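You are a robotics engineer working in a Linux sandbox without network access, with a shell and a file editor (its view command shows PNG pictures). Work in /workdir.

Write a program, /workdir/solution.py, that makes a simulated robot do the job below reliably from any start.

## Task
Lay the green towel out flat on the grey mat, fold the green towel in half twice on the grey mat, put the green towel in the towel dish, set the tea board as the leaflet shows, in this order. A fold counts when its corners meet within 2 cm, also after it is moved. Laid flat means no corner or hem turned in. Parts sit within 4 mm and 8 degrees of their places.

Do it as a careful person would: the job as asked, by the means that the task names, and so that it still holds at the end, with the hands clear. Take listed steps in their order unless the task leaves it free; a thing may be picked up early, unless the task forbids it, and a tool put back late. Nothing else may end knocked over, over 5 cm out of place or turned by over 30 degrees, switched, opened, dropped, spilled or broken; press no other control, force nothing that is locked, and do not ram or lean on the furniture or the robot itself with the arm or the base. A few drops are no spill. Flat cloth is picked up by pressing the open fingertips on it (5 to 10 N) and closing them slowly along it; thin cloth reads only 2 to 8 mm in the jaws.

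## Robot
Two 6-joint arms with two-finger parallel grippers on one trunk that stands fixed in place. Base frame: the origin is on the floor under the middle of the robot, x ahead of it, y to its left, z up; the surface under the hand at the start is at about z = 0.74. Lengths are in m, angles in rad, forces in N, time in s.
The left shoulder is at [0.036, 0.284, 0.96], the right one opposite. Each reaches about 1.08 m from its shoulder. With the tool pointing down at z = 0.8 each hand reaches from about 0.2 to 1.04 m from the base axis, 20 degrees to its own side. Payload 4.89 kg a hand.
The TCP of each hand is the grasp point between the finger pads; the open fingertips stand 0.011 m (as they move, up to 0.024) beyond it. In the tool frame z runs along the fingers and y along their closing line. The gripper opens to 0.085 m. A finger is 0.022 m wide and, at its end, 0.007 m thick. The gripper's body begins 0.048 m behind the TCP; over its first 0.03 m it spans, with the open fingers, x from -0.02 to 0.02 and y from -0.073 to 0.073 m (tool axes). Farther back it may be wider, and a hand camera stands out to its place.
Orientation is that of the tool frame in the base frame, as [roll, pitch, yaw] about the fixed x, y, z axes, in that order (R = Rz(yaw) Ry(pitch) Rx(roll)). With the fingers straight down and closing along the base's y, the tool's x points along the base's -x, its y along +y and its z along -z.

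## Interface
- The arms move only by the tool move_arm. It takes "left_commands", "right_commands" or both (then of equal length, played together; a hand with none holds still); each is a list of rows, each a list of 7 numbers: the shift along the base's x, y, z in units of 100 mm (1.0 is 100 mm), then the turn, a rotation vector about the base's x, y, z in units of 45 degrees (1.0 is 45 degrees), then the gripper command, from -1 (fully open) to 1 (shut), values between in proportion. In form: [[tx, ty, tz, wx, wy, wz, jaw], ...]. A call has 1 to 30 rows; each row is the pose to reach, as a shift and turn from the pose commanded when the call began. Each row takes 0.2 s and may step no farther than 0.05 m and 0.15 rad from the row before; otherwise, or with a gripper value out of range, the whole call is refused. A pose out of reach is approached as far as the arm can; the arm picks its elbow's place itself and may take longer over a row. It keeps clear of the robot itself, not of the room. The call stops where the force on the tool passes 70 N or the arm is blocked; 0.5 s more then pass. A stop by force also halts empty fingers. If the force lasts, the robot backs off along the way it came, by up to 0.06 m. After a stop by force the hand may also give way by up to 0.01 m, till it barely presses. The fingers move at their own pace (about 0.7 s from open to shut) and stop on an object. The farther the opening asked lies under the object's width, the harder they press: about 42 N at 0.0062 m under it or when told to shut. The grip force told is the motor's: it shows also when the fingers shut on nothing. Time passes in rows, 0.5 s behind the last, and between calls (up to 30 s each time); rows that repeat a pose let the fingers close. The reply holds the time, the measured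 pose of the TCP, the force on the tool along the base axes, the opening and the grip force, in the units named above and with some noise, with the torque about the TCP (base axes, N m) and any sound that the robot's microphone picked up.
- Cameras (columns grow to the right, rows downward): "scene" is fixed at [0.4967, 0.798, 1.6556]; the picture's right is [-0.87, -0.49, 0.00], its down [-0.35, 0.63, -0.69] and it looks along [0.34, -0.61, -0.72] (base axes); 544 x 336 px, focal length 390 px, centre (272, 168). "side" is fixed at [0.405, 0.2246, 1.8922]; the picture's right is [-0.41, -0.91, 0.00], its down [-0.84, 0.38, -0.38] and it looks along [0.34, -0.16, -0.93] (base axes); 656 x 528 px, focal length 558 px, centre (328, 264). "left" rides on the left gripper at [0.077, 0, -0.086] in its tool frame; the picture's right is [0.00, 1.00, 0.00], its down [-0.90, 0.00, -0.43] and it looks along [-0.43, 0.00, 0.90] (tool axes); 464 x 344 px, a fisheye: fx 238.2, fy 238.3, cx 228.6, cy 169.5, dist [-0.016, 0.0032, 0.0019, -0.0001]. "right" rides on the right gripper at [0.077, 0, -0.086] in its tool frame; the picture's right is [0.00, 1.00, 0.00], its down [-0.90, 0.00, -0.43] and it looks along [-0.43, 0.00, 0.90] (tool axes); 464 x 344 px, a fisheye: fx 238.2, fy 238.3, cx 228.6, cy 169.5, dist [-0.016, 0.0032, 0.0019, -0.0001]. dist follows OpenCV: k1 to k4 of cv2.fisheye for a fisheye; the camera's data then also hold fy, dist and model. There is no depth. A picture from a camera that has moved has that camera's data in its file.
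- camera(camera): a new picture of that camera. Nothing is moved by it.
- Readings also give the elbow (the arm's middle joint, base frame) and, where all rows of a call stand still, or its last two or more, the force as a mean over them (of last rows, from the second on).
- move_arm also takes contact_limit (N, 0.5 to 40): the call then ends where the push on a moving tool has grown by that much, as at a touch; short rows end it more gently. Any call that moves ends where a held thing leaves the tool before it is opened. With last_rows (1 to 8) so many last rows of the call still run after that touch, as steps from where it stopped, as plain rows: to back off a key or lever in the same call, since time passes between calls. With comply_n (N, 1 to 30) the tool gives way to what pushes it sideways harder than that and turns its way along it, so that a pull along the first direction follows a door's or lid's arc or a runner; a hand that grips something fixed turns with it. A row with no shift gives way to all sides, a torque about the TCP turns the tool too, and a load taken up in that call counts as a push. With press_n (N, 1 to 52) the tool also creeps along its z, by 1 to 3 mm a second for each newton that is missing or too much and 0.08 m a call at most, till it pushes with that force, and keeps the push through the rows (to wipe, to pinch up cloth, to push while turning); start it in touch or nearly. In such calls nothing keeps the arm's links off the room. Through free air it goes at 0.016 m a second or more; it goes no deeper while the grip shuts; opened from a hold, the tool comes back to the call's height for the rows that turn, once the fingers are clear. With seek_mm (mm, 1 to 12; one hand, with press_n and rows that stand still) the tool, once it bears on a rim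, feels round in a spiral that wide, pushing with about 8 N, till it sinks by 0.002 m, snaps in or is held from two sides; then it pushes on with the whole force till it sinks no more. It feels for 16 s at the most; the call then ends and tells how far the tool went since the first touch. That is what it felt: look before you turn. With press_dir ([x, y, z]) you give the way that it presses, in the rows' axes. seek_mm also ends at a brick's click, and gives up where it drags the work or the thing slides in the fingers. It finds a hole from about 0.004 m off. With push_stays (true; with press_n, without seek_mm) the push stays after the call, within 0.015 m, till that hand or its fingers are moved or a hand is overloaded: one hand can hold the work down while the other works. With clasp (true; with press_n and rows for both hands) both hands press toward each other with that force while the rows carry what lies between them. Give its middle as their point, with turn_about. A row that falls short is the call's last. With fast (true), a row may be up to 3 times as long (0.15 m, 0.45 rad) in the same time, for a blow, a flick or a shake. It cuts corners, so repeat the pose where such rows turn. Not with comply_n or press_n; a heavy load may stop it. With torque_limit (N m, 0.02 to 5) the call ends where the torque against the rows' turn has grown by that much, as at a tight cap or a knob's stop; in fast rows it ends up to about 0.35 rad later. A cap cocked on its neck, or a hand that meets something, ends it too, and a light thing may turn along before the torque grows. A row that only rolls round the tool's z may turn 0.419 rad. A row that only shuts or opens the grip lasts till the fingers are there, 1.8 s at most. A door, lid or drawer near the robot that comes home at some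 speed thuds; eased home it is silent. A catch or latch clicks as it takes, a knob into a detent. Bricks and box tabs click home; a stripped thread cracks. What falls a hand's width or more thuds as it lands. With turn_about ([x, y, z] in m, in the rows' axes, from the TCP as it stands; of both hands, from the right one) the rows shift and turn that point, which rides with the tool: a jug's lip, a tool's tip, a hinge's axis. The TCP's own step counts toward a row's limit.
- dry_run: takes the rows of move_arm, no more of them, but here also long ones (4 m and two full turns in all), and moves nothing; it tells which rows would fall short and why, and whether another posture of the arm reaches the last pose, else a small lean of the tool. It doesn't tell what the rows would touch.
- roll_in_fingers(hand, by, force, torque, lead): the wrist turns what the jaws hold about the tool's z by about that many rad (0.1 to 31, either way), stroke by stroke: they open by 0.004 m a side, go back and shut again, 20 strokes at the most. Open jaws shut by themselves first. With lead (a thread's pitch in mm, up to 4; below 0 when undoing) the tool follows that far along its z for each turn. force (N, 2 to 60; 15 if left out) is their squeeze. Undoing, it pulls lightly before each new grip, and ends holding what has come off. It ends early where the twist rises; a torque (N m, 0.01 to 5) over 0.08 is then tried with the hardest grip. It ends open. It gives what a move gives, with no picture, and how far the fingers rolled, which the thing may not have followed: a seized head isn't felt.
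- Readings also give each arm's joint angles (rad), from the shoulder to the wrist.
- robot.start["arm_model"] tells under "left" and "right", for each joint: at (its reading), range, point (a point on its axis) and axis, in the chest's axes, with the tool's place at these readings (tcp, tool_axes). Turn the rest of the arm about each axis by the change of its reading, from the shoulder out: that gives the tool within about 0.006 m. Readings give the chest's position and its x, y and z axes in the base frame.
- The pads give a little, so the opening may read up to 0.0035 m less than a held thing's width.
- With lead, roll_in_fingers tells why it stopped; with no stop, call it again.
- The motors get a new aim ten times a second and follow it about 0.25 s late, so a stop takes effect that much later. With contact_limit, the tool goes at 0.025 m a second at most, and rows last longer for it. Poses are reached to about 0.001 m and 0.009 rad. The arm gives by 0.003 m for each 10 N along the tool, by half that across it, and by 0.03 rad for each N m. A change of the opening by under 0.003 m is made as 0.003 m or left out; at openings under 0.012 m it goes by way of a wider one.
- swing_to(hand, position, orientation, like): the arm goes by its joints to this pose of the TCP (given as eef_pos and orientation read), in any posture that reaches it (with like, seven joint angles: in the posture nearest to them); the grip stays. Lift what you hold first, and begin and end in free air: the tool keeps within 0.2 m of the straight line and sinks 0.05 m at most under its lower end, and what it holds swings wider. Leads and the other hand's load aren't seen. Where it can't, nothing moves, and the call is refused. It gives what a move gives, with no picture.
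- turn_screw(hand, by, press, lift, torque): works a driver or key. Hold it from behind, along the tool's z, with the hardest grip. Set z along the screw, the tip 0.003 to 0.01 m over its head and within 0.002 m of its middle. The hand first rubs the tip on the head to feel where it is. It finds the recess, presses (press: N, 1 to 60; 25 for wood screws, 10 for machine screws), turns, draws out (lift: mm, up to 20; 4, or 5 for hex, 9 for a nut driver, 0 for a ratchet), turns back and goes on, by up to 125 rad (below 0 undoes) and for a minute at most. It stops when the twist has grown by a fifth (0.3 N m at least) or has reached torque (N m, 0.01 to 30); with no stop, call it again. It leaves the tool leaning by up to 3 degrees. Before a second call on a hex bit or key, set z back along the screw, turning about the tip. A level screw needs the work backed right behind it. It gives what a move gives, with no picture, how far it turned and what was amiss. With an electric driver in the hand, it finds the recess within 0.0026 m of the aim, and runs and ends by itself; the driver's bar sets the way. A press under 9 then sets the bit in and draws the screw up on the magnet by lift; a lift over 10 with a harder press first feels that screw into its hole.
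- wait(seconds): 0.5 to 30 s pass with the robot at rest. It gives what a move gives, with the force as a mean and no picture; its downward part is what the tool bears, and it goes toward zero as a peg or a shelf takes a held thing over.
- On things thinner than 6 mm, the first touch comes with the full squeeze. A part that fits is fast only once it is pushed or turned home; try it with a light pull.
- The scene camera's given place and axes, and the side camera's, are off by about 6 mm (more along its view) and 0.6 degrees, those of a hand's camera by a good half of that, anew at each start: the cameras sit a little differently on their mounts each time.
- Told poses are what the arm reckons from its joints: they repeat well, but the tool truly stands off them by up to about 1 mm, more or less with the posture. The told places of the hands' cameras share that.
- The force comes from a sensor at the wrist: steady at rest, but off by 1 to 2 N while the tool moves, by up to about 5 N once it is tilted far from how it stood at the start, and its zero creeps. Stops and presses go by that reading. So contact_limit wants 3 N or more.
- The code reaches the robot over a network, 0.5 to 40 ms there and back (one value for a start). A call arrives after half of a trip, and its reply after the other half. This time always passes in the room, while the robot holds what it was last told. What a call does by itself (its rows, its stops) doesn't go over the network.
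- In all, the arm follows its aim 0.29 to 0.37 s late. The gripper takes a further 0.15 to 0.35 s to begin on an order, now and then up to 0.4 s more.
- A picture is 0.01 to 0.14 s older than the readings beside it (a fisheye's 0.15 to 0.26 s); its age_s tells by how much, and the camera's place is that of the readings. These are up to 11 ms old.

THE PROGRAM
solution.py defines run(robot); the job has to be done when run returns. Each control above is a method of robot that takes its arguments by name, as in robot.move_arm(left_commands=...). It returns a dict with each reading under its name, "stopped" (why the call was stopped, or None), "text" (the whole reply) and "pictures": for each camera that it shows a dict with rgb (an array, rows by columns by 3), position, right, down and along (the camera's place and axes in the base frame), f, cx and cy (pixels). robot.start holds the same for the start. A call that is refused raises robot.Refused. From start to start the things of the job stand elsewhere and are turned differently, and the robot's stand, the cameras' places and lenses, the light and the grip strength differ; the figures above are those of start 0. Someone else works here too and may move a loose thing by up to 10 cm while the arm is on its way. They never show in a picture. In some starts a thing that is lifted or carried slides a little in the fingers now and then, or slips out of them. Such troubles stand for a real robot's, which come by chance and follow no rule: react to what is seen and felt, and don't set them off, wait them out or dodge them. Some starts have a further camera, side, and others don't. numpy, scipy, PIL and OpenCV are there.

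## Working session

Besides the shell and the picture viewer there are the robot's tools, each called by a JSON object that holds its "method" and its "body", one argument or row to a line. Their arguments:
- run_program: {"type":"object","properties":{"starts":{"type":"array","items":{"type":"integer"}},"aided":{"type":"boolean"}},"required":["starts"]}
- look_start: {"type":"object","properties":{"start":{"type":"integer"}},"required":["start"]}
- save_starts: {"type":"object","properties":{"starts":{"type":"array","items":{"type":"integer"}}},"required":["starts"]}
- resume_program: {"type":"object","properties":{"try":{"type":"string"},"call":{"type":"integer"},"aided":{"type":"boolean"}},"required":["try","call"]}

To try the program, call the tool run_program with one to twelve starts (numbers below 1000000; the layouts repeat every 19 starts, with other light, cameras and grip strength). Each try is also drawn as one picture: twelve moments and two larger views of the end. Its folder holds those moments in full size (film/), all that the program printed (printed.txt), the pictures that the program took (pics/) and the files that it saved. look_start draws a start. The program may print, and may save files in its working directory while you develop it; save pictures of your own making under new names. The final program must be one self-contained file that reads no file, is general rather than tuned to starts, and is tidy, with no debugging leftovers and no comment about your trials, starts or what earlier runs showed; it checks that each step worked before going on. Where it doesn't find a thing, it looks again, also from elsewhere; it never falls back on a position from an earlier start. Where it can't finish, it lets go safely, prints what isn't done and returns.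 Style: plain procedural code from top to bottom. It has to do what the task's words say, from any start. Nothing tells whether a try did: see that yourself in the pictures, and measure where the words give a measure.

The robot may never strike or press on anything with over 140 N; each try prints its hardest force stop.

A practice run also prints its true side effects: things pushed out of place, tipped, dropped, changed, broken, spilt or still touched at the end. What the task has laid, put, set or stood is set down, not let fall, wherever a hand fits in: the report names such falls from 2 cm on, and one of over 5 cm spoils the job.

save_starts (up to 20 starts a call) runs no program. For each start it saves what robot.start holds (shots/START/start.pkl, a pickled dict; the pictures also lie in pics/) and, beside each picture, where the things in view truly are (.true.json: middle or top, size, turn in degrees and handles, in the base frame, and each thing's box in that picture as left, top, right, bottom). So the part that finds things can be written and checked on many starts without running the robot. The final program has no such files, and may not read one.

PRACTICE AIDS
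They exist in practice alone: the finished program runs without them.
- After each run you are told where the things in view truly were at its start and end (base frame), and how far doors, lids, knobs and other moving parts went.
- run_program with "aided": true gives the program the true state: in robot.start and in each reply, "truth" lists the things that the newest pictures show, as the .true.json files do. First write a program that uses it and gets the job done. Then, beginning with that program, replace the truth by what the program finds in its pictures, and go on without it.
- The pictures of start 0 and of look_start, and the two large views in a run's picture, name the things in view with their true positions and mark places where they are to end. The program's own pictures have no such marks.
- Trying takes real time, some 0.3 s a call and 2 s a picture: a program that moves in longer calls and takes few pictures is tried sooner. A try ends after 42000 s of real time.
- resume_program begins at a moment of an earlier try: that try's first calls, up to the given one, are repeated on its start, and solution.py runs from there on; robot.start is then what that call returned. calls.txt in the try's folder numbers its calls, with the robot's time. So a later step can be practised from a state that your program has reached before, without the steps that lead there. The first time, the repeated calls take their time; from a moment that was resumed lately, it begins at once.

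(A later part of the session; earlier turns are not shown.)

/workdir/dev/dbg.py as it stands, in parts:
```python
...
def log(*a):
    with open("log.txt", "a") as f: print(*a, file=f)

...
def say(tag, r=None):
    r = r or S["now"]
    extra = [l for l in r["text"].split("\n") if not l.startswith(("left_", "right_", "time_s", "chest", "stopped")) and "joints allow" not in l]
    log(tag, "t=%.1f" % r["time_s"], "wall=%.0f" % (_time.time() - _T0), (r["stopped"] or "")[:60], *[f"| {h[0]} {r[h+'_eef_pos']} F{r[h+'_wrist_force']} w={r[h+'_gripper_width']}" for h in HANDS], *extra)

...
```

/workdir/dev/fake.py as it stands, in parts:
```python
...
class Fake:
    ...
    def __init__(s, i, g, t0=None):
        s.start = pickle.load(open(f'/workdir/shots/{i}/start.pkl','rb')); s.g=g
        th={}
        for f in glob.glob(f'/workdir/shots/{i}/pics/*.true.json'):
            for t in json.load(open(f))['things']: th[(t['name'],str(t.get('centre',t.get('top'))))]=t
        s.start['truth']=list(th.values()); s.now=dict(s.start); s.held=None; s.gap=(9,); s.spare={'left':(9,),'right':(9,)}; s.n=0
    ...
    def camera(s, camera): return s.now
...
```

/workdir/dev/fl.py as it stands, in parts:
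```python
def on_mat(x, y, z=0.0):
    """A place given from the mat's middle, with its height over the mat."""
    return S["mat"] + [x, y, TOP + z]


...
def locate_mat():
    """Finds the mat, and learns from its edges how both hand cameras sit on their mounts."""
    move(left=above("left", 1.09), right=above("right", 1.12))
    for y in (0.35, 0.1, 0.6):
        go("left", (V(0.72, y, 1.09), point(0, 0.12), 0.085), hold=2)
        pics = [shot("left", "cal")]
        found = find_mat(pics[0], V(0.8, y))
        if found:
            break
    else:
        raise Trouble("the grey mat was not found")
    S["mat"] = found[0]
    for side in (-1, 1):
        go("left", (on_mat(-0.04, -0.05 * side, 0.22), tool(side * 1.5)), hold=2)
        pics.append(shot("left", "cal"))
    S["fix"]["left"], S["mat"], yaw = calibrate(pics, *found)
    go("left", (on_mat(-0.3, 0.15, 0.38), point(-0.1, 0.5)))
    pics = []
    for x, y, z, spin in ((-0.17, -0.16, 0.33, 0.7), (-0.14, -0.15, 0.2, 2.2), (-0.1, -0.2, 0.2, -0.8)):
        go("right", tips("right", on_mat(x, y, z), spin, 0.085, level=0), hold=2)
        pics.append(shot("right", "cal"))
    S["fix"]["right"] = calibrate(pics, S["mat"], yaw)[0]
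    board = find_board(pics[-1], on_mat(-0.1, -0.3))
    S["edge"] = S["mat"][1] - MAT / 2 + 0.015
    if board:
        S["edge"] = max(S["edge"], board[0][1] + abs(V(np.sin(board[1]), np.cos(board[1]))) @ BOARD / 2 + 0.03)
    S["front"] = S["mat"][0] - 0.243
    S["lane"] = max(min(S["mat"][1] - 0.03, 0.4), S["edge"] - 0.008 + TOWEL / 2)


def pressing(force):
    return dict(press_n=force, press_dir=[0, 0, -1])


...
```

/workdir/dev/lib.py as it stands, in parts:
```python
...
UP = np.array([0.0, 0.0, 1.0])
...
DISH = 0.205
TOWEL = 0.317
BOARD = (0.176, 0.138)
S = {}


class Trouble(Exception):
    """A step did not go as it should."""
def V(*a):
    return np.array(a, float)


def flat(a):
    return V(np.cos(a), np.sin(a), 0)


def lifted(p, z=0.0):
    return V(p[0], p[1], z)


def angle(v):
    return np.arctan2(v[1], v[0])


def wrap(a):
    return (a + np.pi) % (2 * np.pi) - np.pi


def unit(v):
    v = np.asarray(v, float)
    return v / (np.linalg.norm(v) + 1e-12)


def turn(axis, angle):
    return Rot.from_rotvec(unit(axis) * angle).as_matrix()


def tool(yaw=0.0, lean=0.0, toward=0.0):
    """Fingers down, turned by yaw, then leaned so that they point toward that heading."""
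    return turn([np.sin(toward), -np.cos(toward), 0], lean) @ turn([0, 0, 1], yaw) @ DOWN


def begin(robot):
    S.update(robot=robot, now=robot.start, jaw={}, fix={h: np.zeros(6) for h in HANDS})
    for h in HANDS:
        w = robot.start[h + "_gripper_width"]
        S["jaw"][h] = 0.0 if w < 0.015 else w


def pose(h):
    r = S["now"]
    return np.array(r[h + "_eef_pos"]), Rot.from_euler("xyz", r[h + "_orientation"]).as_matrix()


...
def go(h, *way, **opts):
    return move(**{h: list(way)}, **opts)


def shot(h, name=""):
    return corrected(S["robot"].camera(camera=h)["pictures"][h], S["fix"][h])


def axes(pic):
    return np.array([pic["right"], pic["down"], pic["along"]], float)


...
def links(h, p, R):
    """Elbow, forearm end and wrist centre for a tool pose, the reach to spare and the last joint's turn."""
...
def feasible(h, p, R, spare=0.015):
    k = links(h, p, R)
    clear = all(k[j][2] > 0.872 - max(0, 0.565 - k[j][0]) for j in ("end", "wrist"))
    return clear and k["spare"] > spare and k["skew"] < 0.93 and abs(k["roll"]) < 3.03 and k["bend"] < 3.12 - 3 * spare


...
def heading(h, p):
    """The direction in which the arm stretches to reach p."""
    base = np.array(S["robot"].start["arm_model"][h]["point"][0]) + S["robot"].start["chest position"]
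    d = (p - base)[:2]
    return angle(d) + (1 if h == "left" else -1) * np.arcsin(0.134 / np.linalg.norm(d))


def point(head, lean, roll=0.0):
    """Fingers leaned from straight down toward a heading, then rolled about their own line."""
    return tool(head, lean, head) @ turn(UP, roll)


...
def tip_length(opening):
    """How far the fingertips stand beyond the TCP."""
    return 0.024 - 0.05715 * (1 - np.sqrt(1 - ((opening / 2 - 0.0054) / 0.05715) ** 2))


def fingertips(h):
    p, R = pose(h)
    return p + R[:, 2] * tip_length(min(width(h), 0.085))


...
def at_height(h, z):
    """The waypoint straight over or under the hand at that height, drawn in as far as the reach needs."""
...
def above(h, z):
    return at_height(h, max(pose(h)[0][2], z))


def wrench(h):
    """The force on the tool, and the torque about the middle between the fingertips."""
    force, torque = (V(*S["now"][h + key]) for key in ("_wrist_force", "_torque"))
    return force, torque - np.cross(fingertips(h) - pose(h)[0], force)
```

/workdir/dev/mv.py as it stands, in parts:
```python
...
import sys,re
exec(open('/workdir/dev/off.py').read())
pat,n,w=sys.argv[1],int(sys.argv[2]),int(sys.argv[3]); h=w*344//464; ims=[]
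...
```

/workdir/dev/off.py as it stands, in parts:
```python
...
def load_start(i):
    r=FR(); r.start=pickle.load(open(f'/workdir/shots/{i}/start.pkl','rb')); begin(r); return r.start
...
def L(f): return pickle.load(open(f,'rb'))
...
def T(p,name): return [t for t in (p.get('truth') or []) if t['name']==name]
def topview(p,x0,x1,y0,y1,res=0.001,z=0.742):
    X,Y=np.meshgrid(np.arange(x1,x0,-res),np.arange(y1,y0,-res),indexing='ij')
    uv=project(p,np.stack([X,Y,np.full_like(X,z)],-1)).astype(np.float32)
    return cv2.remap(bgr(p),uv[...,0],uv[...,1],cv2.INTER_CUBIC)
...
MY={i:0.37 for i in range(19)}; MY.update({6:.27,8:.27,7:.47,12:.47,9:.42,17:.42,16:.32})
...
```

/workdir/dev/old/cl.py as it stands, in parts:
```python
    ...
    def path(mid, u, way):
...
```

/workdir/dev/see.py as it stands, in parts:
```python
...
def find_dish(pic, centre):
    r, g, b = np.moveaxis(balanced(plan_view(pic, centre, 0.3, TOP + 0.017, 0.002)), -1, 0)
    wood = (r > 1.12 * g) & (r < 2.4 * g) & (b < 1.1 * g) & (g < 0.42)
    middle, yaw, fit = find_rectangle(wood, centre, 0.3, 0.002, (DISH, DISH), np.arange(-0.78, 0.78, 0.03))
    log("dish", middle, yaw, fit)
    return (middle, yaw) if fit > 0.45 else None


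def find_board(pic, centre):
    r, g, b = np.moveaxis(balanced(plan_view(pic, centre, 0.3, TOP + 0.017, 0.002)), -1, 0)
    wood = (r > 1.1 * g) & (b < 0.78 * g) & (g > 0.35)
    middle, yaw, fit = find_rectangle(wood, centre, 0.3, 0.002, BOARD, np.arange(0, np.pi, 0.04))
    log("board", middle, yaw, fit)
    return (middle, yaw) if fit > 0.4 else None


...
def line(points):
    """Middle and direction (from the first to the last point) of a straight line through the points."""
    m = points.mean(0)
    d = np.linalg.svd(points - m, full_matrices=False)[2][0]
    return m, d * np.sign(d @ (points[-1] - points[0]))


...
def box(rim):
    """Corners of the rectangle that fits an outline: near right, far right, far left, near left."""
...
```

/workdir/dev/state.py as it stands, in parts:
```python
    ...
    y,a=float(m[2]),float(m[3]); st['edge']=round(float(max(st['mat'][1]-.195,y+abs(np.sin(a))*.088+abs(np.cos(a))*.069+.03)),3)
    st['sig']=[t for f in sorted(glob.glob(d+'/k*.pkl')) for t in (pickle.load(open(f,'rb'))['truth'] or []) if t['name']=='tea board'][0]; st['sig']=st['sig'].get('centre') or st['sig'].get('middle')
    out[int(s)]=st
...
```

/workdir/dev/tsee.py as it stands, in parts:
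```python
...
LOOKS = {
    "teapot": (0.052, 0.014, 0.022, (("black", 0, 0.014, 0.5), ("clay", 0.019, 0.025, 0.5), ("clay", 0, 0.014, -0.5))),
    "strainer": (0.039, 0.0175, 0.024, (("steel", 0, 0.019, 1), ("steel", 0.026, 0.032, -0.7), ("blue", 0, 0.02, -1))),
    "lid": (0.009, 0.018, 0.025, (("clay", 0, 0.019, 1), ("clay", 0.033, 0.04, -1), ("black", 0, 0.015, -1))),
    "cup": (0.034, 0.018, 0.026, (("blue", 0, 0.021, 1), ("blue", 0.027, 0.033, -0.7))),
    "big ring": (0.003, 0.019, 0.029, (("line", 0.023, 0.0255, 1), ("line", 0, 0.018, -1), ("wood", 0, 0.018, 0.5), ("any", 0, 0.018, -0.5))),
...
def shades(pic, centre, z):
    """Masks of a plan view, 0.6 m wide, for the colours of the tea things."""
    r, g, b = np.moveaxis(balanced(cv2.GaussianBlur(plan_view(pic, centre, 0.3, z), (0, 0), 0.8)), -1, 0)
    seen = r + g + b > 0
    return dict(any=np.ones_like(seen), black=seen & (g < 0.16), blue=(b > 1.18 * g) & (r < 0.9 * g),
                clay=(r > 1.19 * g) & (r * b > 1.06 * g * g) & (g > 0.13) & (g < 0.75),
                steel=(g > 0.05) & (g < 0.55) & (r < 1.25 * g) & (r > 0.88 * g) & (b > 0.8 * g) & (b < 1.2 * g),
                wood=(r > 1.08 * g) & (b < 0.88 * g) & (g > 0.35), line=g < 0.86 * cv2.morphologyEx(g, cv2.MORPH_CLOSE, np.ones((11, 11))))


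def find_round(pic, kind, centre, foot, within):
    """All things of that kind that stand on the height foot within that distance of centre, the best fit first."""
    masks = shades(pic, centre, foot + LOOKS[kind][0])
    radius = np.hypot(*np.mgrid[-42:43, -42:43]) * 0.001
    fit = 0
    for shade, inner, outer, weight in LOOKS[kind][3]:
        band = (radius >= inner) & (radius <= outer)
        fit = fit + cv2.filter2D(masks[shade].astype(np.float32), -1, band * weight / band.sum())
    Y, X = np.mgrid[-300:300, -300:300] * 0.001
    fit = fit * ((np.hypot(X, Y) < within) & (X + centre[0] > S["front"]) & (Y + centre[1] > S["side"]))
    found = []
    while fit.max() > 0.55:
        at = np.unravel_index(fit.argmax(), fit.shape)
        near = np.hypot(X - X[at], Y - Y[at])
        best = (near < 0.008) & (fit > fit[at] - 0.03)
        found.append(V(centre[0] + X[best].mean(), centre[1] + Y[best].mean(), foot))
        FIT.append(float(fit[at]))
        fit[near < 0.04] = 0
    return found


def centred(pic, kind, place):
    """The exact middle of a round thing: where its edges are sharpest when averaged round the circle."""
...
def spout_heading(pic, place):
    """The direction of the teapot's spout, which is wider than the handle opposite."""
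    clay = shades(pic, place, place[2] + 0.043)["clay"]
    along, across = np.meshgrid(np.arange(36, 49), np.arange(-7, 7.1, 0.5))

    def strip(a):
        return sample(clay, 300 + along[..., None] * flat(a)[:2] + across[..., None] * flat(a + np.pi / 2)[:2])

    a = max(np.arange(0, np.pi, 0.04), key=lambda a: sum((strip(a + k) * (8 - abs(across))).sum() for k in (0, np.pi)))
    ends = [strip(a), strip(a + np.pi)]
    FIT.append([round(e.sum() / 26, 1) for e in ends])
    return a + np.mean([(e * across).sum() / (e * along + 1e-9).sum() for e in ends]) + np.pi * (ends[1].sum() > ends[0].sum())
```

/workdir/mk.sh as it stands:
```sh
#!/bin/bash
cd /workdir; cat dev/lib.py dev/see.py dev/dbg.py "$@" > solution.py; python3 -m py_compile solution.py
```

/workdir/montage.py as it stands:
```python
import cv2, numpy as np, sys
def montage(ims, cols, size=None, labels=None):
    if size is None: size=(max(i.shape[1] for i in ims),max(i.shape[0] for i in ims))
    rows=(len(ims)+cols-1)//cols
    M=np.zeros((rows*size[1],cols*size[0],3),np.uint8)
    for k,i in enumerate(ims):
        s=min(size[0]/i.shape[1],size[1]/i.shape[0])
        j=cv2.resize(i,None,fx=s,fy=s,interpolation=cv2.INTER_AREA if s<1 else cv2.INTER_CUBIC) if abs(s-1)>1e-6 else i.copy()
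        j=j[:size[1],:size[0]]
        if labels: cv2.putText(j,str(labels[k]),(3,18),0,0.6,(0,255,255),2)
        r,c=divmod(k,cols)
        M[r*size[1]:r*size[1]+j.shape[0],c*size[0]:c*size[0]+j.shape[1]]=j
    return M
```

```bash
cd /workdir && python3 - <<'E'
s=open('dev/tsee.py').read()
s=s.replace('while fit.max() > 0.55:','while fit.max() > 0.78:').replace("        FIT.append(float(fit[at]))\n","        log('      found', kind, found[-1].round(4), '%.2f' % fit[at])\n")
s=s.replace('''    clay = shades(pic, place, place[2] + 0.043)["clay"]''','''    masks = shades(pic, place, place[2] + 0.043)
    clay = masks["clay"] | masks["dim"]''')
s=s.replace('black=seen & (g < 0.16),','black=seen & (g < 0.16), dim=seen & (g < 0.3),')
s=s.replace("    FIT.append([round(e.sum() / 26, 1) for e in ends])\n","    log('      spout widths', [round(float(e.sum()) / 26, 1) for e in ends])\n")
s+='''

def board_frame(pic, centre):
    """The tea board's middle and its axes: along the row of small rings, and from that row toward the big ring."""
    found = find_board(pic, centre)
    rings = find_round(pic, "small ring", found[0], BOARD_TOP, 0.1) if found else []
    if not rings:
        return None
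    middle, along = found[0], flat(found[1])
    if len(rings) > 1:
        along = lifted(line(np.array([centred(pic, "small ring", ring) for ring in rings]))[1])
    return middle, turn(UP, angle(along) + np.pi * (np.cross(along, rings[0] - middle)[2] > 0))
'''
open('dev/tsee.py','w').write(s)
l=open('dev/lib.py').read()
l=l.replace("BOARD = (0.176, 0.138)\n","BOARD = (0.176, 0.138)\nTABLE = 0.74\nBOARD_TOP = 0.757\n")
open('dev/lib.py','w').write(l)
f=open('dev/fl.py').read()
f=f.replace('''    S["front"] = S["mat"][0] - 0.243\n''','''    S["front"], S["side"] = S["mat"][0] - 0.243, S["mat"][1] - 0.68\n''')
open('dev/fl.py','w').write(f)
E
cat > dev/tea.py <<'E'


# Each tea thing: its width and height where it is gripped, how far the fingertips reach under that, its radius and its height.
GRIPS = {"teapot": (0.058, 0.027, 0.012, 0.03, 0.052), "strainer": (0.041, 0.035, 0.0045, 0.021, 0.039),
         "lid": (0.013, 0.025, 0.007, 0.022, 0.032), "cup": (0.046, 0.032, 0.013, 0.023, 0.034)}
# The leaflet's steps: the thing, its place on the board, the height of its foot there, what it sits on and the foot of that.
SETTING = (("teapot", (0, 0.0355), BOARD_TOP, "big ring", BOARD_TOP), ("strainer", (0, 0.0355), 0.78, "teapot", BOARD_TOP),
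           ("lid", (0, 0.0355), 0.81, "strainer", 0.78), ("cup", (0, -0.041), BOARD_TOP, "small ring", BOARD_TOP),
           ("cup", (0.061, -0.041), BOARD_TOP, "small ring", BOARD_TOP), ("cup", (-0.061, -0.041), BOARD_TOP, "small ring", BOARD_TOP))


def facing(yaw, lean):
    """The tool's axes with the camera on the side of yaw and the fingers leaned that way."""
    return tool(yaw + np.pi, lean, yaw)


def gripping(kind, place, yaw, lean):
    span, height, depth = GRIPS[kind][:3]
    R = facing(yaw, lean)
    return place + height * UP + R[:, 2] * ((depth - 0.006 * np.sin(lean)) / np.cos(lean) - tip_length(span)), R


def looking(kind, place, yaw, lean):
    return place + (LOOKS[kind][0] + 0.125) * UP - 0.075 * flat(yaw), facing(yaw, lean)


def within_reach(p, R):
    """The right arm gets there, and its forearm stays over this table wherever it is low."""
    end = links("right", p, R)["end"]
    return feasible("right", p, R, 0.008) and (end[1] > S["side"] - 0.005 or end[2] > 1.07)


def posts(kind, place, spout=0.0):
    """Upright cylinders (x, y, top, radius) that enclose a tea thing."""
    radius, top = GRIPS[kind][3:]
    arms = [place + k * flat(spout) for k in (-0.048, -0.038, 0.038, 0.048)] if kind == "teapot" else []
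    return [(*place[:2], place[2] + top, radius)] + [(*p[:2], place[2] + top, 0.007) for p in arms]


def slab(middle, R, size, top):
    """Upright cylinders that fill a flat box."""
    return [(*(middle + R @ [u, v, 0])[:2], top, 0.012) for u in np.linspace(-1, 1, 11) * (size[0] / 2 - 0.01)
            for v in np.linspace(-1, 1, 11) * (size[1] / 2 - 0.01)]


def clearance(p, R, opening, obstacles):
    """The least gap between the obstacles and the fingers, the gripper's body and the camera."""
    tip, half = tip_length(opening), opening / 2
    outline = ((half, tip), (half + 0.008, tip), (half + 0.009, tip - 0.02), (half + 0.016, tip - 0.035), (half + 0.031, tip - 0.055), (0.07, -0.08))
    points = [(x, side * y, z) for x in (-0.012, 0, 0.012) for side in (-1, 1) for y, z in outline]
    points += [(x, y, z) for y in (-0.025, 0, 0.025) for x, z in ((-0.02, -0.048), (-0.04, -0.08), (-0.04, -0.12), (0.05, -0.065), (0.075, -0.06), (0.1, -0.07))]
    points = (p + np.array(points) @ R.T)[:, None]
    obstacles = np.array(obstacles)
    return np.maximum(np.linalg.norm(points[..., :2] - obstacles[:, :2], axis=-1) - obstacles[:, 3], points[..., 2] - obstacles[:, 2]).min()


def carrying(start, end, yaws, lean):
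    """Waypoints from one place to another along which the hand turns about the upright only."""
    count = 3 + int(abs(yaws[1] - yaws[0]) / 0.3)
    return [(start + (end - start) * t, facing(yaws[0] + (yaws[1] - yaws[0]) * t, lean)) for t in np.linspace(0, 1, count)]


def choose_grip(kind, source, base, seat, goal, obstacles, spouts):
    """The hand's yaw at the source and at the goal, and its lean, that leave the most room."""
    def room(place, shown, at, yaw, lean):
        p, R = gripping(kind, place, yaw, lean)
        free = 0.2 < yaw - heading("right", place) < 2 * np.pi - 0.2
        if not (free and within_reach(p, R) and within_reach(*looking(shown, at, yaw, lean))):
            return -1.0
        return min(0.012, clearance(p, R, GRIPS[kind][0] + 0.012, obstacles))

    options, yaws = [], np.arange(0, 7.1, 0.13)
    for lean in (0.0, 0.1, 0.2, 0.3, 0.4, 0.5, 0.6):
        ends = {yaw: room(goal, seat, base, yaw, lean) for yaw in yaws} if not spouts else None
        for yaw in yaws:
            first, skew = room(source, kind, source, yaw, lean), abs(np.sin(yaw - spouts[0])) if spouts else 0.0
            if first < 0.001 or skew > 0.65:
                continue
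            if spouts:
                ends = {end: room(goal, seat, base, end, lean) for end in yaw + wrap(spouts[1] - spouts[0]) + V(-2, 0, 2) * np.pi}
            options += [(min(first, last) + 0.2 * (first + last) - 0.012 * lean - 0.003 * skew - 0.0005 * abs(end - yaw), yaw, end, lean)
                        for end, last in ends.items() if last > 0.001]
    for score, yaw, end, lean in sorted(options, reverse=True)[:200]:
        hover = looking(seat, base, end, lean)[0]
        start = lifted(gripping(kind, source, yaw, lean)[0], hover[2])
        if all(within_reach(*w) for w in carrying(start, hover, (yaw, end), lean)):
            log("   grip", kind, "yaw %.2f -> %.2f lean %.1f room %.4f %.4f" % (yaw, end, lean, room(source, kind, source, yaw, lean), room(goal, seat, base, end, lean)))
            return yaw, end, lean
    raise Trouble("the hand has no room to grip the " + kind)


def look_for(kind, place, yaw, lean, within=0.12, shown=None):
    """Looks closely at a place. Gives the exact middle of the nearest such thing, or None, and the picture."""
    go("right", shown or looking(kind, place, yaw, lean), hold=2)
    pic = shot("right", "close_" + kind.replace(" ", "_"))
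    found = find_round(pic, kind, place, place[2], within)
    return (centred(pic, kind, min(found, key=lambda p: np.linalg.norm(p - place))) if found else None), pic


def survey_tea(kind):
    """Looks over the tea things, from further places if need be. Gives the board, the things of that kind and all others."""
    centre = on_mat(-0.06, -0.45)
    for x, y, z in ((-0.06, -0.47, 0.28), (-0.1, -0.4, 0.24), (-0.02, -0.55, 0.3)):
        go("right", above("right", 0.95), (on_mat(x, y, z), facing(np.pi, 0.05), 0.085), hold=2)
        pic = shot("right", "tea")
        board = board_frame(pic, on_mat(-0.1, -0.3))
        if board is None:
            continue
        things = [(k, p) for k in GRIPS for p in find_round(pic, k, centre, TABLE, 0.3)[:3 if k == "cup" else 1]
                  if (abs((p - board[0]) @ board[1])[:2] > V(*BOARD) / 2).any()]
        things = [(k, p, spout_heading(pic, centred(pic, k, p)) if k == "teapot" else 0.0) for k, p in things]
        if kind is None or any(k == kind for k, _, _ in things):
            return board, things
    raise Trouble("the " + (kind if board else "tea board") + " was not found")


def squeezes():
    return S["now"]["right_finger_force"] > 4


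def take_part(kind, place, yaw, lean):
    """Grips a tea thing and lifts it a little. Tells whether it came along."""
    p, R = gripping(kind, place, yaw, lean)
    span = GRIPS[kind][0]
    go("right", (lifted(p, pose("right")[0][2]), R, max(0.03, span + 0.012)), (p + 0.035 * UP,), hold=1)
    if not go("right", (p,), step=0.005, hold=2, contact_limit=5)["stopped"]:
        go("right", (None, None, span - 0.003), hold=4); say("gripped")
        go("right", (p + 0.012 * UP,), step=0.006, hold=1)
        if squeezes():
            return True
    say("not taken")
    go("right", (None, None, max(0.03, span + 0.012)), hold=3)
    return False


def lower_part(kind, place, yaw, lean):
    """Lowers the held thing till it bears, and moves off whatever rim it bears on too early. Tells whether it went home."""
    p, R = gripping(kind, place, yaw, lean)
    go("right", (lifted(p, pose("right")[0][2]), R), (p + 0.036 * UP,), hold=3)
    for _ in range(7):
        free = wrench("right")
        go("right", (p - 0.002 * UP,), step=0.002, contact_limit=4)
        go("right", (None,), hold=3, **pressing(4)); say("lowered")
        high = pose("right")[0][2] - p[2]
        force, torque = (now - before for now, before in zip(wrench("right"), free))
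        bearing = np.cross(UP, torque - np.cross(lifted(place - fingertips("right")), force)) / max(force[2], 1.0)
        log("   lowered", kind, "high %.4f" % high, "force", force.round(1), "bearing", (bearing * 1000).round(1))
        if high < 0.0022 or not squeezes():
            return True
        p = p - 0.0015 * unit(bearing)
        go("right", (pose("right")[0] + 0.004 * UP,), (p + (high + 0.004) * UP,), step=0.004, hold=3)
    return False


def let_go(kind):
    go("right", (None, None, GRIPS[kind][0] + 0.01), hold=4)
    go("right", (pose("right")[0] + 0.04 * UP,), step=0.015)


def set_part(step):
    """Does one step of the leaflet, and does it over until the thing is seen to sit in its place."""
    kind, spot, foot, seat, seat_foot = SETTING[step]
    astray = None
    for attempt in range(7):
        (middle, axes), things = survey_tea(None if astray else kind)
        source, spout = astray or max(((p, a) for k, p, a in things if k == kind), key=lambda thing: thing[0][1])
        base, wanted = lifted(middle + axes @ lifted(spot), seat_foot), angle(-axes[:, 0])
        obstacles = slab(middle, axes, BOARD, BOARD_TOP + 0.004) + slab(*S["dish"], (DISH, DISH), TABLE + 0.03)
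        for k, p, a in things + [(k, lifted(middle + axes @ lifted(at), z), wanted) for k, at, z, _, _ in SETTING[:step] if k == "cup" or kind == "cup"]:
            obstacles += posts(k, p, a) if p is not source else []
        for _ in range(3):
            yaw, end, lean = choose_grip(kind, source, base, seat, lifted(base, foot), obstacles, (spout, wanted) if kind == "teapot" else None)
            seen, pic = look_for(kind, source, yaw, lean)
            turned = wrap(spout_heading(pic, seen) - spout) if kind == "teapot" and seen is not None else 0.0
            if seen is None or np.linalg.norm(seen - source) < 0.006 and abs(turned) < 0.15:
                break
            source, spout = seen, spout + turned
        if seen is None or np.linalg.norm(seen - source) > 0.03 * (seen is not source):
            astray = None
            continue
        compare(pic, kind, seen, spout + turned)
        if not take_part(kind, seen, yaw, lean):
            continue
        end -= turned
        hover = looking(seat, base, end, lean)[0]
        way = carrying(lifted(pose("right")[0], hover[2]), hover, (yaw, end), lean)
        go("right", *way, step=0.03); say("carried")
        goal, pic = look_for(seat, base, end, lean, 0.015)
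        compare(pic, seat, goal)
        astray = None
        if not squeezes():
            continue
        if goal is None or not lower_part(kind, lifted(goal, foot), end, lean):
            go("right", at_height("right", hover[2]), *way[::-1], step=0.03)
            lower_part(kind, seen, yaw, lean)
            let_go(kind)
            astray = (seen, spout + turned) if seen[2] > TABLE else None
            continue
        let_go(kind)
        go("right", at_height("right", hover[2]))
        sits, pic = look_for(kind, lifted(goal, foot), end, lean, 0.03, (hover, None, 0.085))
        if sits is not None:
            spout = spout_heading(pic, sits) if kind == "teapot" else wanted
            compare(pic, kind, sits, spout)
            log("   SITS", kind, ((sits - goal)[:2] * 1000).round(1), "turned %.1f" % np.degrees(wrap(spout - wanted)))
            if np.linalg.norm((sits - goal)[:2]) < 0.0027 and abs(wrap(spout - wanted)) < 0.08:
                return
            astray = sits, spout
    raise Trouble("the " + kind + " could not be set in its place")
E
cat >> dev/dbg.py <<'E'

def compare(pic, kind, place, spout=None):
    name = {'teapot': 'clay teapot', 'strainer': 'tea strainer', 'lid': 'teapot lid', 'cup': 'tasting cup'}.get(kind, 'tea board')
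    ts = [t for t in (pic.get("truth") or []) if t["name"] == name]
    if place is None or not ts: return log("   true", kind, place, "-")
    if name == 'tea board':
        t = ts[0]; a = np.radians(t["yaw"])
        ts = [dict(t, centre=V(*t["centre"]) + u * flat(a) + v * flat(a + np.pi / 2)) for u, v in ((0, .0355), (-.061, -.041), (0, -.041), (.061, -.041))]
    t = min(ts, key=lambda t: np.linalg.norm((V(*t["centre"]) - place)[:2]))
    log("   true", kind, "error", ((place - t["centre"])[:2] * 1000).round(1), "foot", t["foot_top_z"][0], "tilt", t["tilt"], "yaw", t["yaw"],
        "spout error %.1f" % np.degrees(wrap(spout - np.radians(t["yaw"] + 180))) if kind == "teapot" and spout is not None else "")
E
cat > dev/e21.py <<'E'

def run(robot):
    begin(robot)
    try:
        locate_mat()
        go("left", (on_mat(-0.3, 0.15, 0.38), point(-0.1, 0.5)))
        go("right", above("right", 0.95), (on_mat(-0.06, -0.47, 0.28), facing(np.pi, 0.05), 0.085), hold=2)
        d = find_dish(shot("right", "dish"), on_mat(0.05, -0.3))
        S["dish"] = d[0], turn(UP, d[1])
        for step in range(6):
            log("STEP", step)
            set_part(step)
        go("right", above("right", 0.95), (on_mat(-0.06, -0.4, 0.24), facing(np.pi, 0.05), 0.085), hold=2)
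        p = shot("right", "end"); say("end")
    except Trouble as e:
        log("TROUBLE", e); print("trouble", e)
E
./mk.sh dev/tsee.py dev/fl.py dev/tea.py dev/e21.py
cat > /tmp/t9.py <<'E'
exec(open('/workdir/dev/off.py').read())
exec(open('/workdir/dev/tsee.py').read()); exec(open('/workdir/dev/tea.py').read())
import time
NAME={'clay teapot':'teapot','tea strainer':'strainer','teapot lid':'lid','tasting cup':'cup'}
for i in range(19):
    load_start(i); th={}
    for f in glob.glob(f'/workdir/shots/{i}/pics/*.true.json'):
        for t in json.load(open(f))['things']: th[(t['name'],str(t.get('centre',t.get('top'))))]=t
    th=list(th.values()); S['side']=MY[i]-.68
    things=[(NAME[t['name']],lifted(t['centre'],TABLE),np.radians(t['yaw']+180)) for t in th if t['name'] in NAME]
    b=[t for t in th if t['name']=='tea board'][0]; middle,axes=lifted(b['centre']),turn(UP,np.radians(b['yaw']))
    out=[]; log=lambda *a: out.append(' '.join(map(str,a[1:])).replace('yaw ','').replace('room ','').replace('0.0','.0'))
    t0=time.time()
    for step,(kind,spot,foot,seat,seat_foot) in enumerate(SETTING):
        c=[(p,a) for k,p,a in things if k==kind]
        if not c: out.append('missing '+kind); continue
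        source,spout=max(c,key=lambda t:t[0][1])
        base,wanted=lifted(middle+axes@lifted(spot),seat_foot),angle(-axes[:,0])
        obstacles=slab(middle,axes,BOARD,BOARD_TOP+.004)+slab(V(.885,MY[i]-.343,0),np.eye(3),(DISH,DISH),TABLE+.03)
        for k,p,a in things+[(k,lifted(middle+axes@lifted(at),z),wanted) for k,at,z,_,_ in SETTING[:step] if k=='cup' or kind=='cup']:
            obstacles+=posts(k,p,a) if p is not source else []
        try: choose_grip(kind,source,base,seat,lifted(base,foot),obstacles,(spout,wanted) if kind=='teapot' else None)
        except Trouble as e: out.append('!!!!'+str(e))
        things=[t for t in things if t[1] is not source]
    print(i,'%.1fs'%(time.time()-t0),' | '.join(out))
E
python3 /tmp/t9.py
```

```text
0 1.5s teapot 4.68 -> 1.64 lean .0 .0120 .0120 | strainer 4.81 -> 4.81 lean 0.5 .0120 .0120 | lid 5.07 -> 5.07 lean 0.4 .0120 .0120 | cup 5.46 -> 5.59 lean .0 .0120 .0120 | cup 5.20 -> 5.20 lean 0.1 .0120 .0120 | cup 4.81 -> 4.81 lean 0.4 .0120 .0120
1 1.5s teapot 1.56 -> 4.74 lean .0 .0120 .0120 | strainer 4.94 -> 4.94 lean 0.4 .0120 .0120 | lid 5.07 -> 5.07 lean 0.4 .0120 .0120 | cup 6.37 -> 6.37 lean .0 .0120 .0120 | cup 3.77 -> 2.21 lean 0.2 .0120 .0120 | cup 4.16 -> 2.21 lean 0.5 .0120 .0120
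2 1.5s teapot 1.43 -> 1.34 lean .0 .0120 .0120 | strainer 4.94 -> 4.94 lean 0.4 .0120 .0120 | lid 4.81 -> 4.81 lean 0.4 .0120 .0120 | cup 6.24 -> 6.24 lean .0 .0120 .0120 | cup 5.07 -> 5.07 lean 0.2 .0120 .0120 | cup 4.81 -> 4.94 lean 0.5 .0120 .0120
3 1.5s teapot 4.55 -> 4.83 lean .0 .0120 .0120 | strainer 5.20 -> 5.20 lean 0.5 .0120 .0120 | lid 5.07 -> 5.07 lean 0.5 .0120 .0120 | cup 0.78 -> 0.78 lean .0 .0120 .0120 | cup 5.33 -> 5.33 lean 0.1 .0120 .0120 | cup 5.07 -> 5.07 lean 0.5 .0120 .0120
4 1.3s teapot 4.68 -> 3.11 lean .0 .0120 .0120 | strainer 4.81 -> 4.94 lean 0.4 .0120 .0120 | lid 5.20 -> 5.20 lean 0.5 .0120 .0120 | cup 5.46 -> 5.46 lean .0 .0120 .0120 | cup 5.59 -> 5.72 lean 0.2 .0120 .0120 | cup 4.94 -> 5.72 lean 0.6 .0120 .0120
5 1.4s teapot 1.69 -> 4.90 lean .0 .0120 .0120 | strainer 5.07 -> 5.07 lean 0.6 .0120 .0120 | lid 5.07 -> 5.07 lean 0.3 .0120 .0120 | cup 5.85 -> 5.85 lean .0 .0120 .0120 | cup 5.07 -> 5.07 lean 0.1 .0120 .0120 | cup 5.20 -> 5.20 lean 0.5 .0120 .0120
6 1.5s teapot 5.85 -> 4.45 lean .0 .0120 .0120 | strainer 5.33 -> 5.33 lean 0.5 .0120 .0120 | lid 4.81 -> 4.81 lean 0.3 .0120 .0120 | cup 6.11 -> 6.11 lean .0 .0120 .0120 | cup 4.94 -> 4.94 lean 0.3 .0120 .0120 | cup 4.94 -> 4.94 lean 0.5 .0120 .0120
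7 1.3s teapot 1.95 -> 1.46 lean .0 .0120 .0120 | strainer 5.33 -> 5.46 lean 0.6 .0113 .0120 | lid 4.94 -> 5.46 lean 0.5 .0120 .0120 | cup 6.50 -> 6.50 lean .0 .0120 .0120 | cup 5.07 -> 5.07 lean 0.3 .0120 .0120 | cup 4.29 -> 0.91 lean 0.6 .0120 .0120
8 1.7s teapot 4.55 -> 1.67 lean .0 .0120 .0120 | strainer 4.16 -> 4.16 lean 0.5 .0120 .0120 | lid 5.33 -> 5.33 lean 0.4 .0120 .0120 | cup 6.11 -> 6.11 lean .0 .0120 .0120 | cup 5.46 -> 5.46 lean 0.1 .0120 .0120 | cup 5.07 -> 5.07 lean 0.5 .0120 .0120
9 1.5s teapot 1.69 -> 1.83 lean .0 .0118 .0120 | strainer 5.98 -> 5.98 lean 0.1 .0120 .0120 | lid 4.94 -> 5.07 lean 0.4 .0120 .0120 | cup 3.90 -> 3.90 lean .0 .0120 .0120 | cup 4.81 -> 4.81 lean 0.2 .0120 .0120 | cup 4.81 -> 5.20 lean 0.6 .0120 .0120
10 1.5s teapot 4.81 -> 4.64 lean .0 .0120 .0120 | strainer 4.29 -> 4.94 lean 0.5 .0120 .0120 | lid 4.94 -> 4.94 lean 0.4 .0120 .0120 | cup 6.24 -> 6.24 lean .0 .0120 .0120 | cup 5.20 -> 5.20 lean 0.2 .0120 .0120 | cup 5.20 -> 5.20 lean 0.5 .0120 .0120
11 1.5s teapot 1.56 -> 4.67 lean .0 .0120 .0120 | strainer 5.20 -> 5.20 lean 0.4 .0120 .0120 | lid 5.20 -> 5.20 lean 0.5 .0120 .0120 | cup 3.90 -> 3.90 lean .0 .0120 .0120 | cup 5.33 -> 5.33 lean 0.1 .0120 .0120 | cup 4.94 -> 4.94 lean 0.4 .0120 .0120
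12 1.3s teapot 1.43 -> 1.48 lean .0 .0120 .0120 | strainer 4.94 -> 5.20 lean 0.5 .0120 .0120 | lid 5.07 -> 5.33 lean 0.6 .0120 .0120 | cup 5.33 -> 5.46 lean .0 .0120 .0120 | cup 5.20 -> 5.20 lean 0.2 .0120 .0120 | cup 4.55 -> 1.69 lean 0.5 .0120 .0120
13 1.5s teapot 1.56 -> 1.54 lean .0 .0120 .0120 | strainer 4.68 -> 4.94 lean 0.5 .0106 .0120 | lid 5.07 -> 5.07 lean 0.5 .0120 .0120 | cup 5.59 -> 5.59 lean .0 .0120 .0120 | cup 5.07 -> 5.07 lean 0.2 .0120 .0120 | cup 4.81 -> 4.94 lean 0.5 .0120 .0120
14 1.6s teapot 1.43 -> 1.55 lean .0 .0120 .0120 | strainer 5.20 -> 5.20 lean 0.4 .0120 .0120 | lid 4.94 -> 5.07 lean 0.5 .0120 .0120 | cup 6.37 -> 6.37 lean .0 .0120 .0120 | cup 4.68 -> 4.68 lean 0.1 .0120 .0120 | cup 4.94 -> 4.94 lean 0.4 .0120 .0120
15 1.5s teapot 4.81 -> 4.79 lean .0 .0120 .0120 | strainer 5.46 -> 5.46 lean 0.6 .0103 .0120 | lid 4.94 -> 4.94 lean 0.4 .0120 .0120 | cup 3.90 -> 3.90 lean .0 .0120 .0120 | cup 4.81 -> 4.81 lean 0.1 .0120 .0120 | cup 4.81 -> 4.81 lean 0.4 .0120 .0120
16 1.6s teapot 4.68 -> 4.70 lean .0 .0120 .0120 | strainer 4.94 -> 4.94 lean 0.4 .0120 .0120 | lid 5.20 -> 5.20 lean 0.5 .0120 .0120 | cup 6.24 -> 6.24 lean .0 .0120 .0120 | cup 5.20 -> 5.20 lean 0.1 .0120 .0120 | cup 4.94 -> 4.94 lean 0.5 .0120 .0120
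17 1.5s teapot 4.81 -> 1.83 lean .0 .0120 .0120 | strainer 4.94 -> 4.94 lean 0.5 .0120 .0120 | lid 5.20 -> 5.20 lean 0.4 .0120 .0120 | cup 6.37 -> 6.37 lean .0 .0120 .0120 | cup 5.46 -> 5.46 lean 0.3 .0120 .0120 | cup 4.42 -> 2.34 lean 0.6 .0120 .0120
18 1.6s teapot 1.56 -> 1.70 lean .0 .0120 .0120 | strainer 4.29 -> 5.07 lean 0.6 .0120 .0120 | lid 4.81 -> 4.94 lean 0.4 .0120 .0120 | cup 5.85 -> 5.85 lean .0 .0120 .0120 | cup 4.94 -> 4.94 lean 0.1 .0120 .0120 | cup 5.07 -> 5.07 lean 0.5 .0120 .0120
```

{"method": "run_program", "body": {
  "starts": [0,4,6,7],
  "aided": true
}}

```text
start 0: the program crashed; ended at 32 s after 17 calls; force stops 0; side effects: none; picture: runs/064_start0/film.png
truly, at the start (base frame, m): green towel middle [0.973, -0.197, 0.758], its own corners [[0.983, -0.15, 0.741], [1.053, -0.249, 0.766], [0.984, -0.303, 0.741], [0.864, -0.089, 0.741]], 32% lying open; grey mat top [0.81, 0.37, 0.741], turned -90.0 degrees; towel dish top [0.885, 0.027, 0.744], turned -90.0 degrees; tea board middle [0.643, 0.024, 0.75], turned 92.0 degrees; clay teapot middle [0.761, -0.162, 0.766], turned -94.0 degrees; tea strainer middle [0.716, -0.289, 0.759], turned -172.0 degrees; teapot lid middle [0.779, -0.257, 0.756], turned -94.0 degrees; tasting cup middle [0.653, -0.111, 0.757], turned 87.0 degrees; tasting cup middle [0.642, -0.185, 0.757], turned -84.0 degrees; tasting cup middle [0.64, -0.26, 0.757], turned -64.0 degrees; leaflet middle [0.57, -0.447, 0.873], turned 0.0 degrees; brown sugar jar middle [0.605, -0.605, 0.807], turned 0.0 degrees; syrup stand middle [0.77, -0.65, 0.764], turned 0.0 degrees; pump collar middle [0.495, -0.63, 0.755], turned 0.0 degrees; honey jar middle [0.935, -0.605, 0.807], turned 0.0 degrees
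truly, at the end (base frame, m): green towel middle [0.973, -0.197, 0.758], its own corners [[0.983, -0.15, 0.741], [1.053, -0.249, 0.766], [0.984, -0.303, 0.741], [0.864, -0.089, 0.741]], 32% lying open; grey mat top [0.81, 0.37, 0.741], turned -90.0 degrees; towel dish top [0.885, 0.027, 0.744], turned -90.0 degrees; tea board middle [0.643, 0.024, 0.75], turned 92.0 degrees; clay teapot middle [0.761, -0.162, 0.766], turned -94.0 degrees; tea strainer middle [0.716, -0.289, 0.759], turned -172.0 degrees; teapot lid middle [0.779, -0.257, 0.756], turned -94.0 degrees; tasting cup middle [0.653, -0.111, 0.757], turned 87.0 degrees; tasting cup middle [0.642, -0.185, 0.757], turned -84.0 degrees; tasting cup middle [0.64, -0.26, 0.757], turned -64.0 degrees; towel dish middle [0.885, 0.027, 0.75], turned -90.0 degrees; leaflet middle [1.139, 0.0, 0.873], turned -90.0 degrees; leaflet middle [0.57, -0.447, 0.873], turned 0.0 degrees
Traceback (most recent call last):
  File "solution.py", line 1155, in run
    S["dish"] = d[0], turn(UP, d[1])
                ~^^^
TypeError: 'NoneType' object is not subscriptable

start 4: the program crashed; ended at 33 s after 17 calls; force stops 0; side effects: none; picture: runs/064_start4/film.png
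truly, at the start (base frame, m): green towel middle [0.939, -0.207, 0.761], its own corners [[0.978, -0.145, 0.741], [1.016, -0.274, 0.741], [0.872, -0.194, 0.767], [0.874, -0.116, 0.741]], 26% lying open; grey mat top [0.81, 0.37, 0.741], turned -90.0 degrees; towel dish top [0.885, 0.027, 0.744], turned -90.0 degrees; tea board middle [0.676, 0.118, 0.751], turned -179.0 degrees; clay teapot middle [0.705, -0.164, 0.766], turned -89.0 degrees; tea strainer middle [0.696, -0.266, 0.759], turned -53.0 degrees; teapot lid middle [0.778, -0.276, 0.756], turned -174.0 degrees; tasting cup middle [0.666, -0.065, 0.757], turned -114.0 degrees; tasting cup middle [0.618, -0.191, 0.757], turned -73.0 degrees; tasting cup middle [0.618, -0.295, 0.757], turned -125.0 degrees; pump barrel middle [0.436, -0.755, 0.814], turned 0.0 degrees; pump collar middle [0.495, -0.63, 0.755], turned 0.0 degrees; brown sugar jar middle [0.605, -0.605, 0.807], turned 0.0 degrees; pump plunger middle [0.548, -0.755, 0.785], turned 0.0 degrees; leaflet middle [0.57, -0.446, 0.873], turned 0.0 degrees; parts drainer middle [0.52, -0.755, 0.764], turned 0.0 degrees
truly, at the end (base frame, m): green towel middle [0.939, -0.207, 0.761], its own corners [[0.978, -0.145, 0.741], [1.016, -0.274, 0.741], [0.872, -0.194, 0.767], [0.874, -0.116, 0.741]], 26% lying open; grey mat top [0.81, 0.37, 0.741], turned -90.0 degrees; towel dish top [0.885, 0.027, 0.744], turned -90.0 degrees; tea board middle [0.676, 0.118, 0.751], turned -179.0 degrees; clay teapot middle [0.705, -0.164, 0.766], turned -89.0 degrees; tea strainer middle [0.696, -0.266, 0.759], turned -53.0 degrees; teapot lid middle [0.778, -0.276, 0.756], turned -174.0 degrees; tasting cup middle [0.666, -0.065, 0.757], turned -114.0 degrees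; tasting cup middle [0.618, -0.191, 0.757], turned -73.0 degrees; tasting cup middle [0.618, -0.295, 0.757], turned -125.0 degrees; towel dish middle [0.885, 0.027, 0.75], turned -90.0 degrees; leaflet middle [0.57, -0.446, 0.873], turned 0.0 degrees
Traceback (most recent call last):
  File "solution.py", line 1155, in run
    S["dish"] = d[0], turn(UP, d[1])
                ~^^^
TypeError: 'NoneType' object is not subscriptable

start 6: the program crashed; ended at 31 s after 17 calls; force stops 0; side effects: none; picture: runs/064_start6/film.png
truly, at the start (base frame, m): green towel middle [0.919, -0.318, 0.76], its own corners [[0.963, -0.247, 0.741], [0.989, -0.376, 0.741], [0.889, -0.307, 0.781], [0.885, -0.214, 0.741]], 26% lying open; grey mat top [0.81, 0.27, 0.741], turned -90.0 degrees; towel dish top [0.885, -0.073, 0.744], turned -90.0 degrees; tea board middle [0.666, -0.048, 0.75], turned -106.0 degrees; clay teapot middle [0.742, -0.265, 0.766], turned -26.0 degrees; tea strainer middle [0.716, -0.382, 0.759], turned -162.0 degrees; teapot lid middle [0.785, -0.356, 0.756], turned -94.0 degrees; tasting cup middle [0.634, -0.205, 0.757], turned -9.0 degrees; tasting cup middle [0.625, -0.331, 0.757], turned -89.0 degrees; tasting cup middle [0.627, -0.394, 0.757], turned -4.0 degrees; leaflet middle [0.57, -0.546, 0.873], turned 0.0 degrees; brown sugar jar middle [0.605, -0.705, 0.807], turned 0.0 degrees; towel dish middle [0.885, -0.073, 0.75], turned -90.0 degrees
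truly, at the end (base frame, m): green towel middle [0.919, -0.318, 0.76], its own corners [[0.963, -0.247, 0.741], [0.989, -0.376, 0.741], [0.889, -0.307, 0.781], [0.885, -0.214, 0.741]], 26% lying open; grey mat top [0.81, 0.27, 0.741], turned -90.0 degrees; towel dish top [0.885, -0.073, 0.744], turned -90.0 degrees; tea board middle [0.666, -0.048, 0.75], turned -106.0 degrees; clay teapot middle [0.742, -0.265, 0.766], turned -26.0 degrees; tea strainer middle [0.716, -0.382, 0.759], turned -162.0 degrees; teapot lid middle [0.785, -0.356, 0.756], turned -94.0 degrees; tasting cup middle [0.634, -0.205, 0.757], turned -9.0 degrees; tasting cup middle [0.625, -0.331, 0.757], turned -89.0 degrees; tasting cup middle [0.627, -0.394, 0.757], turned -4.0 degrees; towel dish middle [0.885, -0.073, 0.75], turned -90.0 degrees; leaflet middle [0.57, -0.546, 0.873], turned 0.0 degrees
Traceback (most recent call last):
  File "solution.py", line 1155, in run
    S["dish"] = d[0], turn(UP, d[1])
                ~^^^
TypeError: 'NoneType' object is not subscriptable

start 7: the program crashed; ended at 32 s after 17 calls; force stops 0; side effects: none; picture: runs/064_start7/film.png
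truly, at the start (base frame, m): green towel middle [0.939, -0.115, 0.761], its own corners [[0.97, -0.043, 0.741], [1.022, -0.169, 0.741], [0.902, -0.136, 0.789], [0.889, -0.007, 0.741]], 31% lying open; grey mat top [0.81, 0.47, 0.741], turned -90.0 degrees; towel dish top [0.885, 0.127, 0.744], turned -90.0 degrees; tea board middle [0.656, 0.155, 0.75], turned -98.0 degrees; clay teapot middle [0.738, -0.051, 0.766], turned -70.0 degrees; tea strainer middle [0.709, -0.165, 0.759], turned -95.0 degrees; teapot lid middle [0.771, -0.174, 0.756], turned -93.0 degrees; tasting cup middle [0.645, 0.01, 0.757], turned -102.0 degrees; tasting cup middle [0.617, -0.105, 0.757], turned 25.0 degrees; tasting cup middle [0.64, -0.188, 0.757], turned 108.0 degrees; leaflet middle [0.57, -0.347, 0.873], turned 0.0 degrees; brown sugar jar middle [0.605, -0.505, 0.807], turned 0.0 degrees; towel dish middle [0.885, 0.127, 0.75], turned -90.0 degrees; syrup stand middle [0.77, -0.55, 0.764], turned 0.0 degrees
truly, at the end (base frame, m): green towel middle [0.939, -0.115, 0.761], its own corners [[0.97, -0.043, 0.741], [1.022, -0.169, 0.741], [0.902, -0.136, 0.789], [0.889, -0.007, 0.741]], 31% lying open; grey mat top [0.81, 0.47, 0.741], turned -90.0 degrees; towel dish top [0.885, 0.127, 0.744], turned -90.0 degrees; tea board middle [0.656, 0.155, 0.75], turned -98.0 degrees; clay teapot middle [0.738, -0.051, 0.766], turned -70.0 degrees; tea strainer middle [0.709, -0.165, 0.759], turned -95.0 degrees; teapot lid middle [0.771, -0.174, 0.756], turned -93.0 degrees; tasting cup middle [0.645, 0.01, 0.757], turned -102.0 degrees; tasting cup middle [0.617, -0.105, 0.757], turned 25.0 degrees; tasting cup middle [0.64, -0.188, 0.757], turned 108.0 degrees; towel dish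 middle [0.885, 0.127, 0.75], turned -90.0 degrees; leaflet middle [0.57, -0.347, 0.873], turned 0.0 degrees
Traceback (most recent call last):
  File "solution.py", line 1155, in run
    S["dish"] = d[0], turn(UP, d[1])
                ~^^^
TypeError: 'NoneType' object is not subscriptable
```

```bash
cd /workdir && grep -h "^dish" runs/064_*/log.txt runs/062_*/log.txt runs/061_*/log.txt; rm -f v/a.png; python3 - <<'E'
import sys; sys.path.insert(0,'dev')
from off import *
ims=[]
fs=sorted(glob.glob('runs/064_*/k*dish.pkl'))[:2]+sorted(glob.glob('runs/06[12]_*/k*dishlook.pkl'))[:10]
for f in fs:
    p=L(f); m=p['mat']; ims.append(topview(p,m[0]-.09,m[0]+.24,m[1]-.51,m[1]-.18,0.0014,0.758))
cv2.imwrite('v/a.png',np.vstack([np.hstack(ims[:6]),np.hstack(ims[6:12])]))
E
```

```text
dish [0.88279069 0.02459134 0.        ] 6.661338147750939e-16 0.34089747071266174
dish [0.88259677 0.02648591 0.        ] 6.661338147750939e-16 0.3553313612937927
dish [ 0.88475209 -0.07647848  0.        ] 6.661338147750939e-16 0.29058319330215454
dish [0.88166129 0.12547466 0.        ] 6.661338147750939e-16 0.2771763801574707
dish [0.88201892 0.12360392 0.        ] 6.661338147750939e-16 0.8959206938743591
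dish [ 0.88228295 -0.02383234  0.        ] 6.661338147750939e-16 0.8674926161766052
dish [0.87003373 0.02486351 0.        ] 6.661338147750939e-16 0.8229964971542358
dish [0.88287494 0.02674416 0.        ] 6.661338147750939e-16 0.8357585668563843
dish [ 0.88292843 -0.07440865  0.        ] 6.661338147750939e-16 0.8419597744941711
dish [0.88357718 0.12563959 0.        ] 6.661338147750939e-16 0.8668131828308105
dish [ 0.8843717  -0.02395222  0.        ] 6.661338147750939e-16 0.8700504899024963Traceback (most recent call last):
  File "<stdin>", line 7, in <module>
    return _nx.concatenate(arrs, 0, dtype=dtype, casting=casting)
           ~~~~~~~~~~~~~~~^^^^^^^^^^^^^^^^^^^^^^^^^^^^^^^^^^^^^^^
ValueError: all the input array dimensions except for the concatenation axis must match exactly, but along dimension 1, the array at index 0 has size 1416 and the array at index 1 has size 708
```

View /workdir/v/a.png

```text
The path /workdir/v/a.png does not exist. Please provide a valid path.
```

```bash
cd /workdir && rm -f v/a.png; python3 - <<'E'
import sys; sys.path.insert(0,'dev')
from off import *
ims=[]
fs=sorted(glob.glob('runs/064_*/k*dish.pkl'))[:3]+sorted(glob.glob('runs/06[12]_*/k*dishlook.pkl'))[:7]
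for f in fs:
    p=L(f); m=p['mat']; ims.append(topview(p,m[0]-.09,m[0]+.24,m[1]-.51,m[1]-.18,0.0012,0.758)[:274,:274]); print(f,[t.get('centre') for t in T(p,'towel dish')])
cv2.imwrite('v/a.png',np.vstack([np.hstack(ims[:5]),np.hstack(ims[5:10])]))
E
```

```text
runs/064_start0/k007_right_dish.pkl [None, [0.885, 0.027, 0.75]]
runs/064_start4/k007_right_dish.pkl [None, [0.885, 0.027, 0.75]]
runs/064_start6/k007_right_dish.pkl [None, [0.885, -0.073, 0.75]]
runs/061_start16/k034_left_dishlook.pkl [None, [0.885, -0.023, 0.75]]
runs/062_start12/k037_left_dishlook.pkl [None, [0.885, 0.127, 0.75]]
runs/062_start16/k047_left_dishlook.pkl [None, [0.885, -0.023, 0.75]]
runs/062_start3/k052_left_dishlook.pkl [None, [0.885, 0.027, 0.75]]
runs/062_start4/k034_left_dishlook.pkl [None, [0.885, 0.027, 0.75]]
runs/062_start6/k035_left_dishlook.pkl [None, [0.885, -0.073, 0.75]]
runs/062_start7/k037_left_dishlook.pkl [None, [0.885, 0.127, 0.75]]
```

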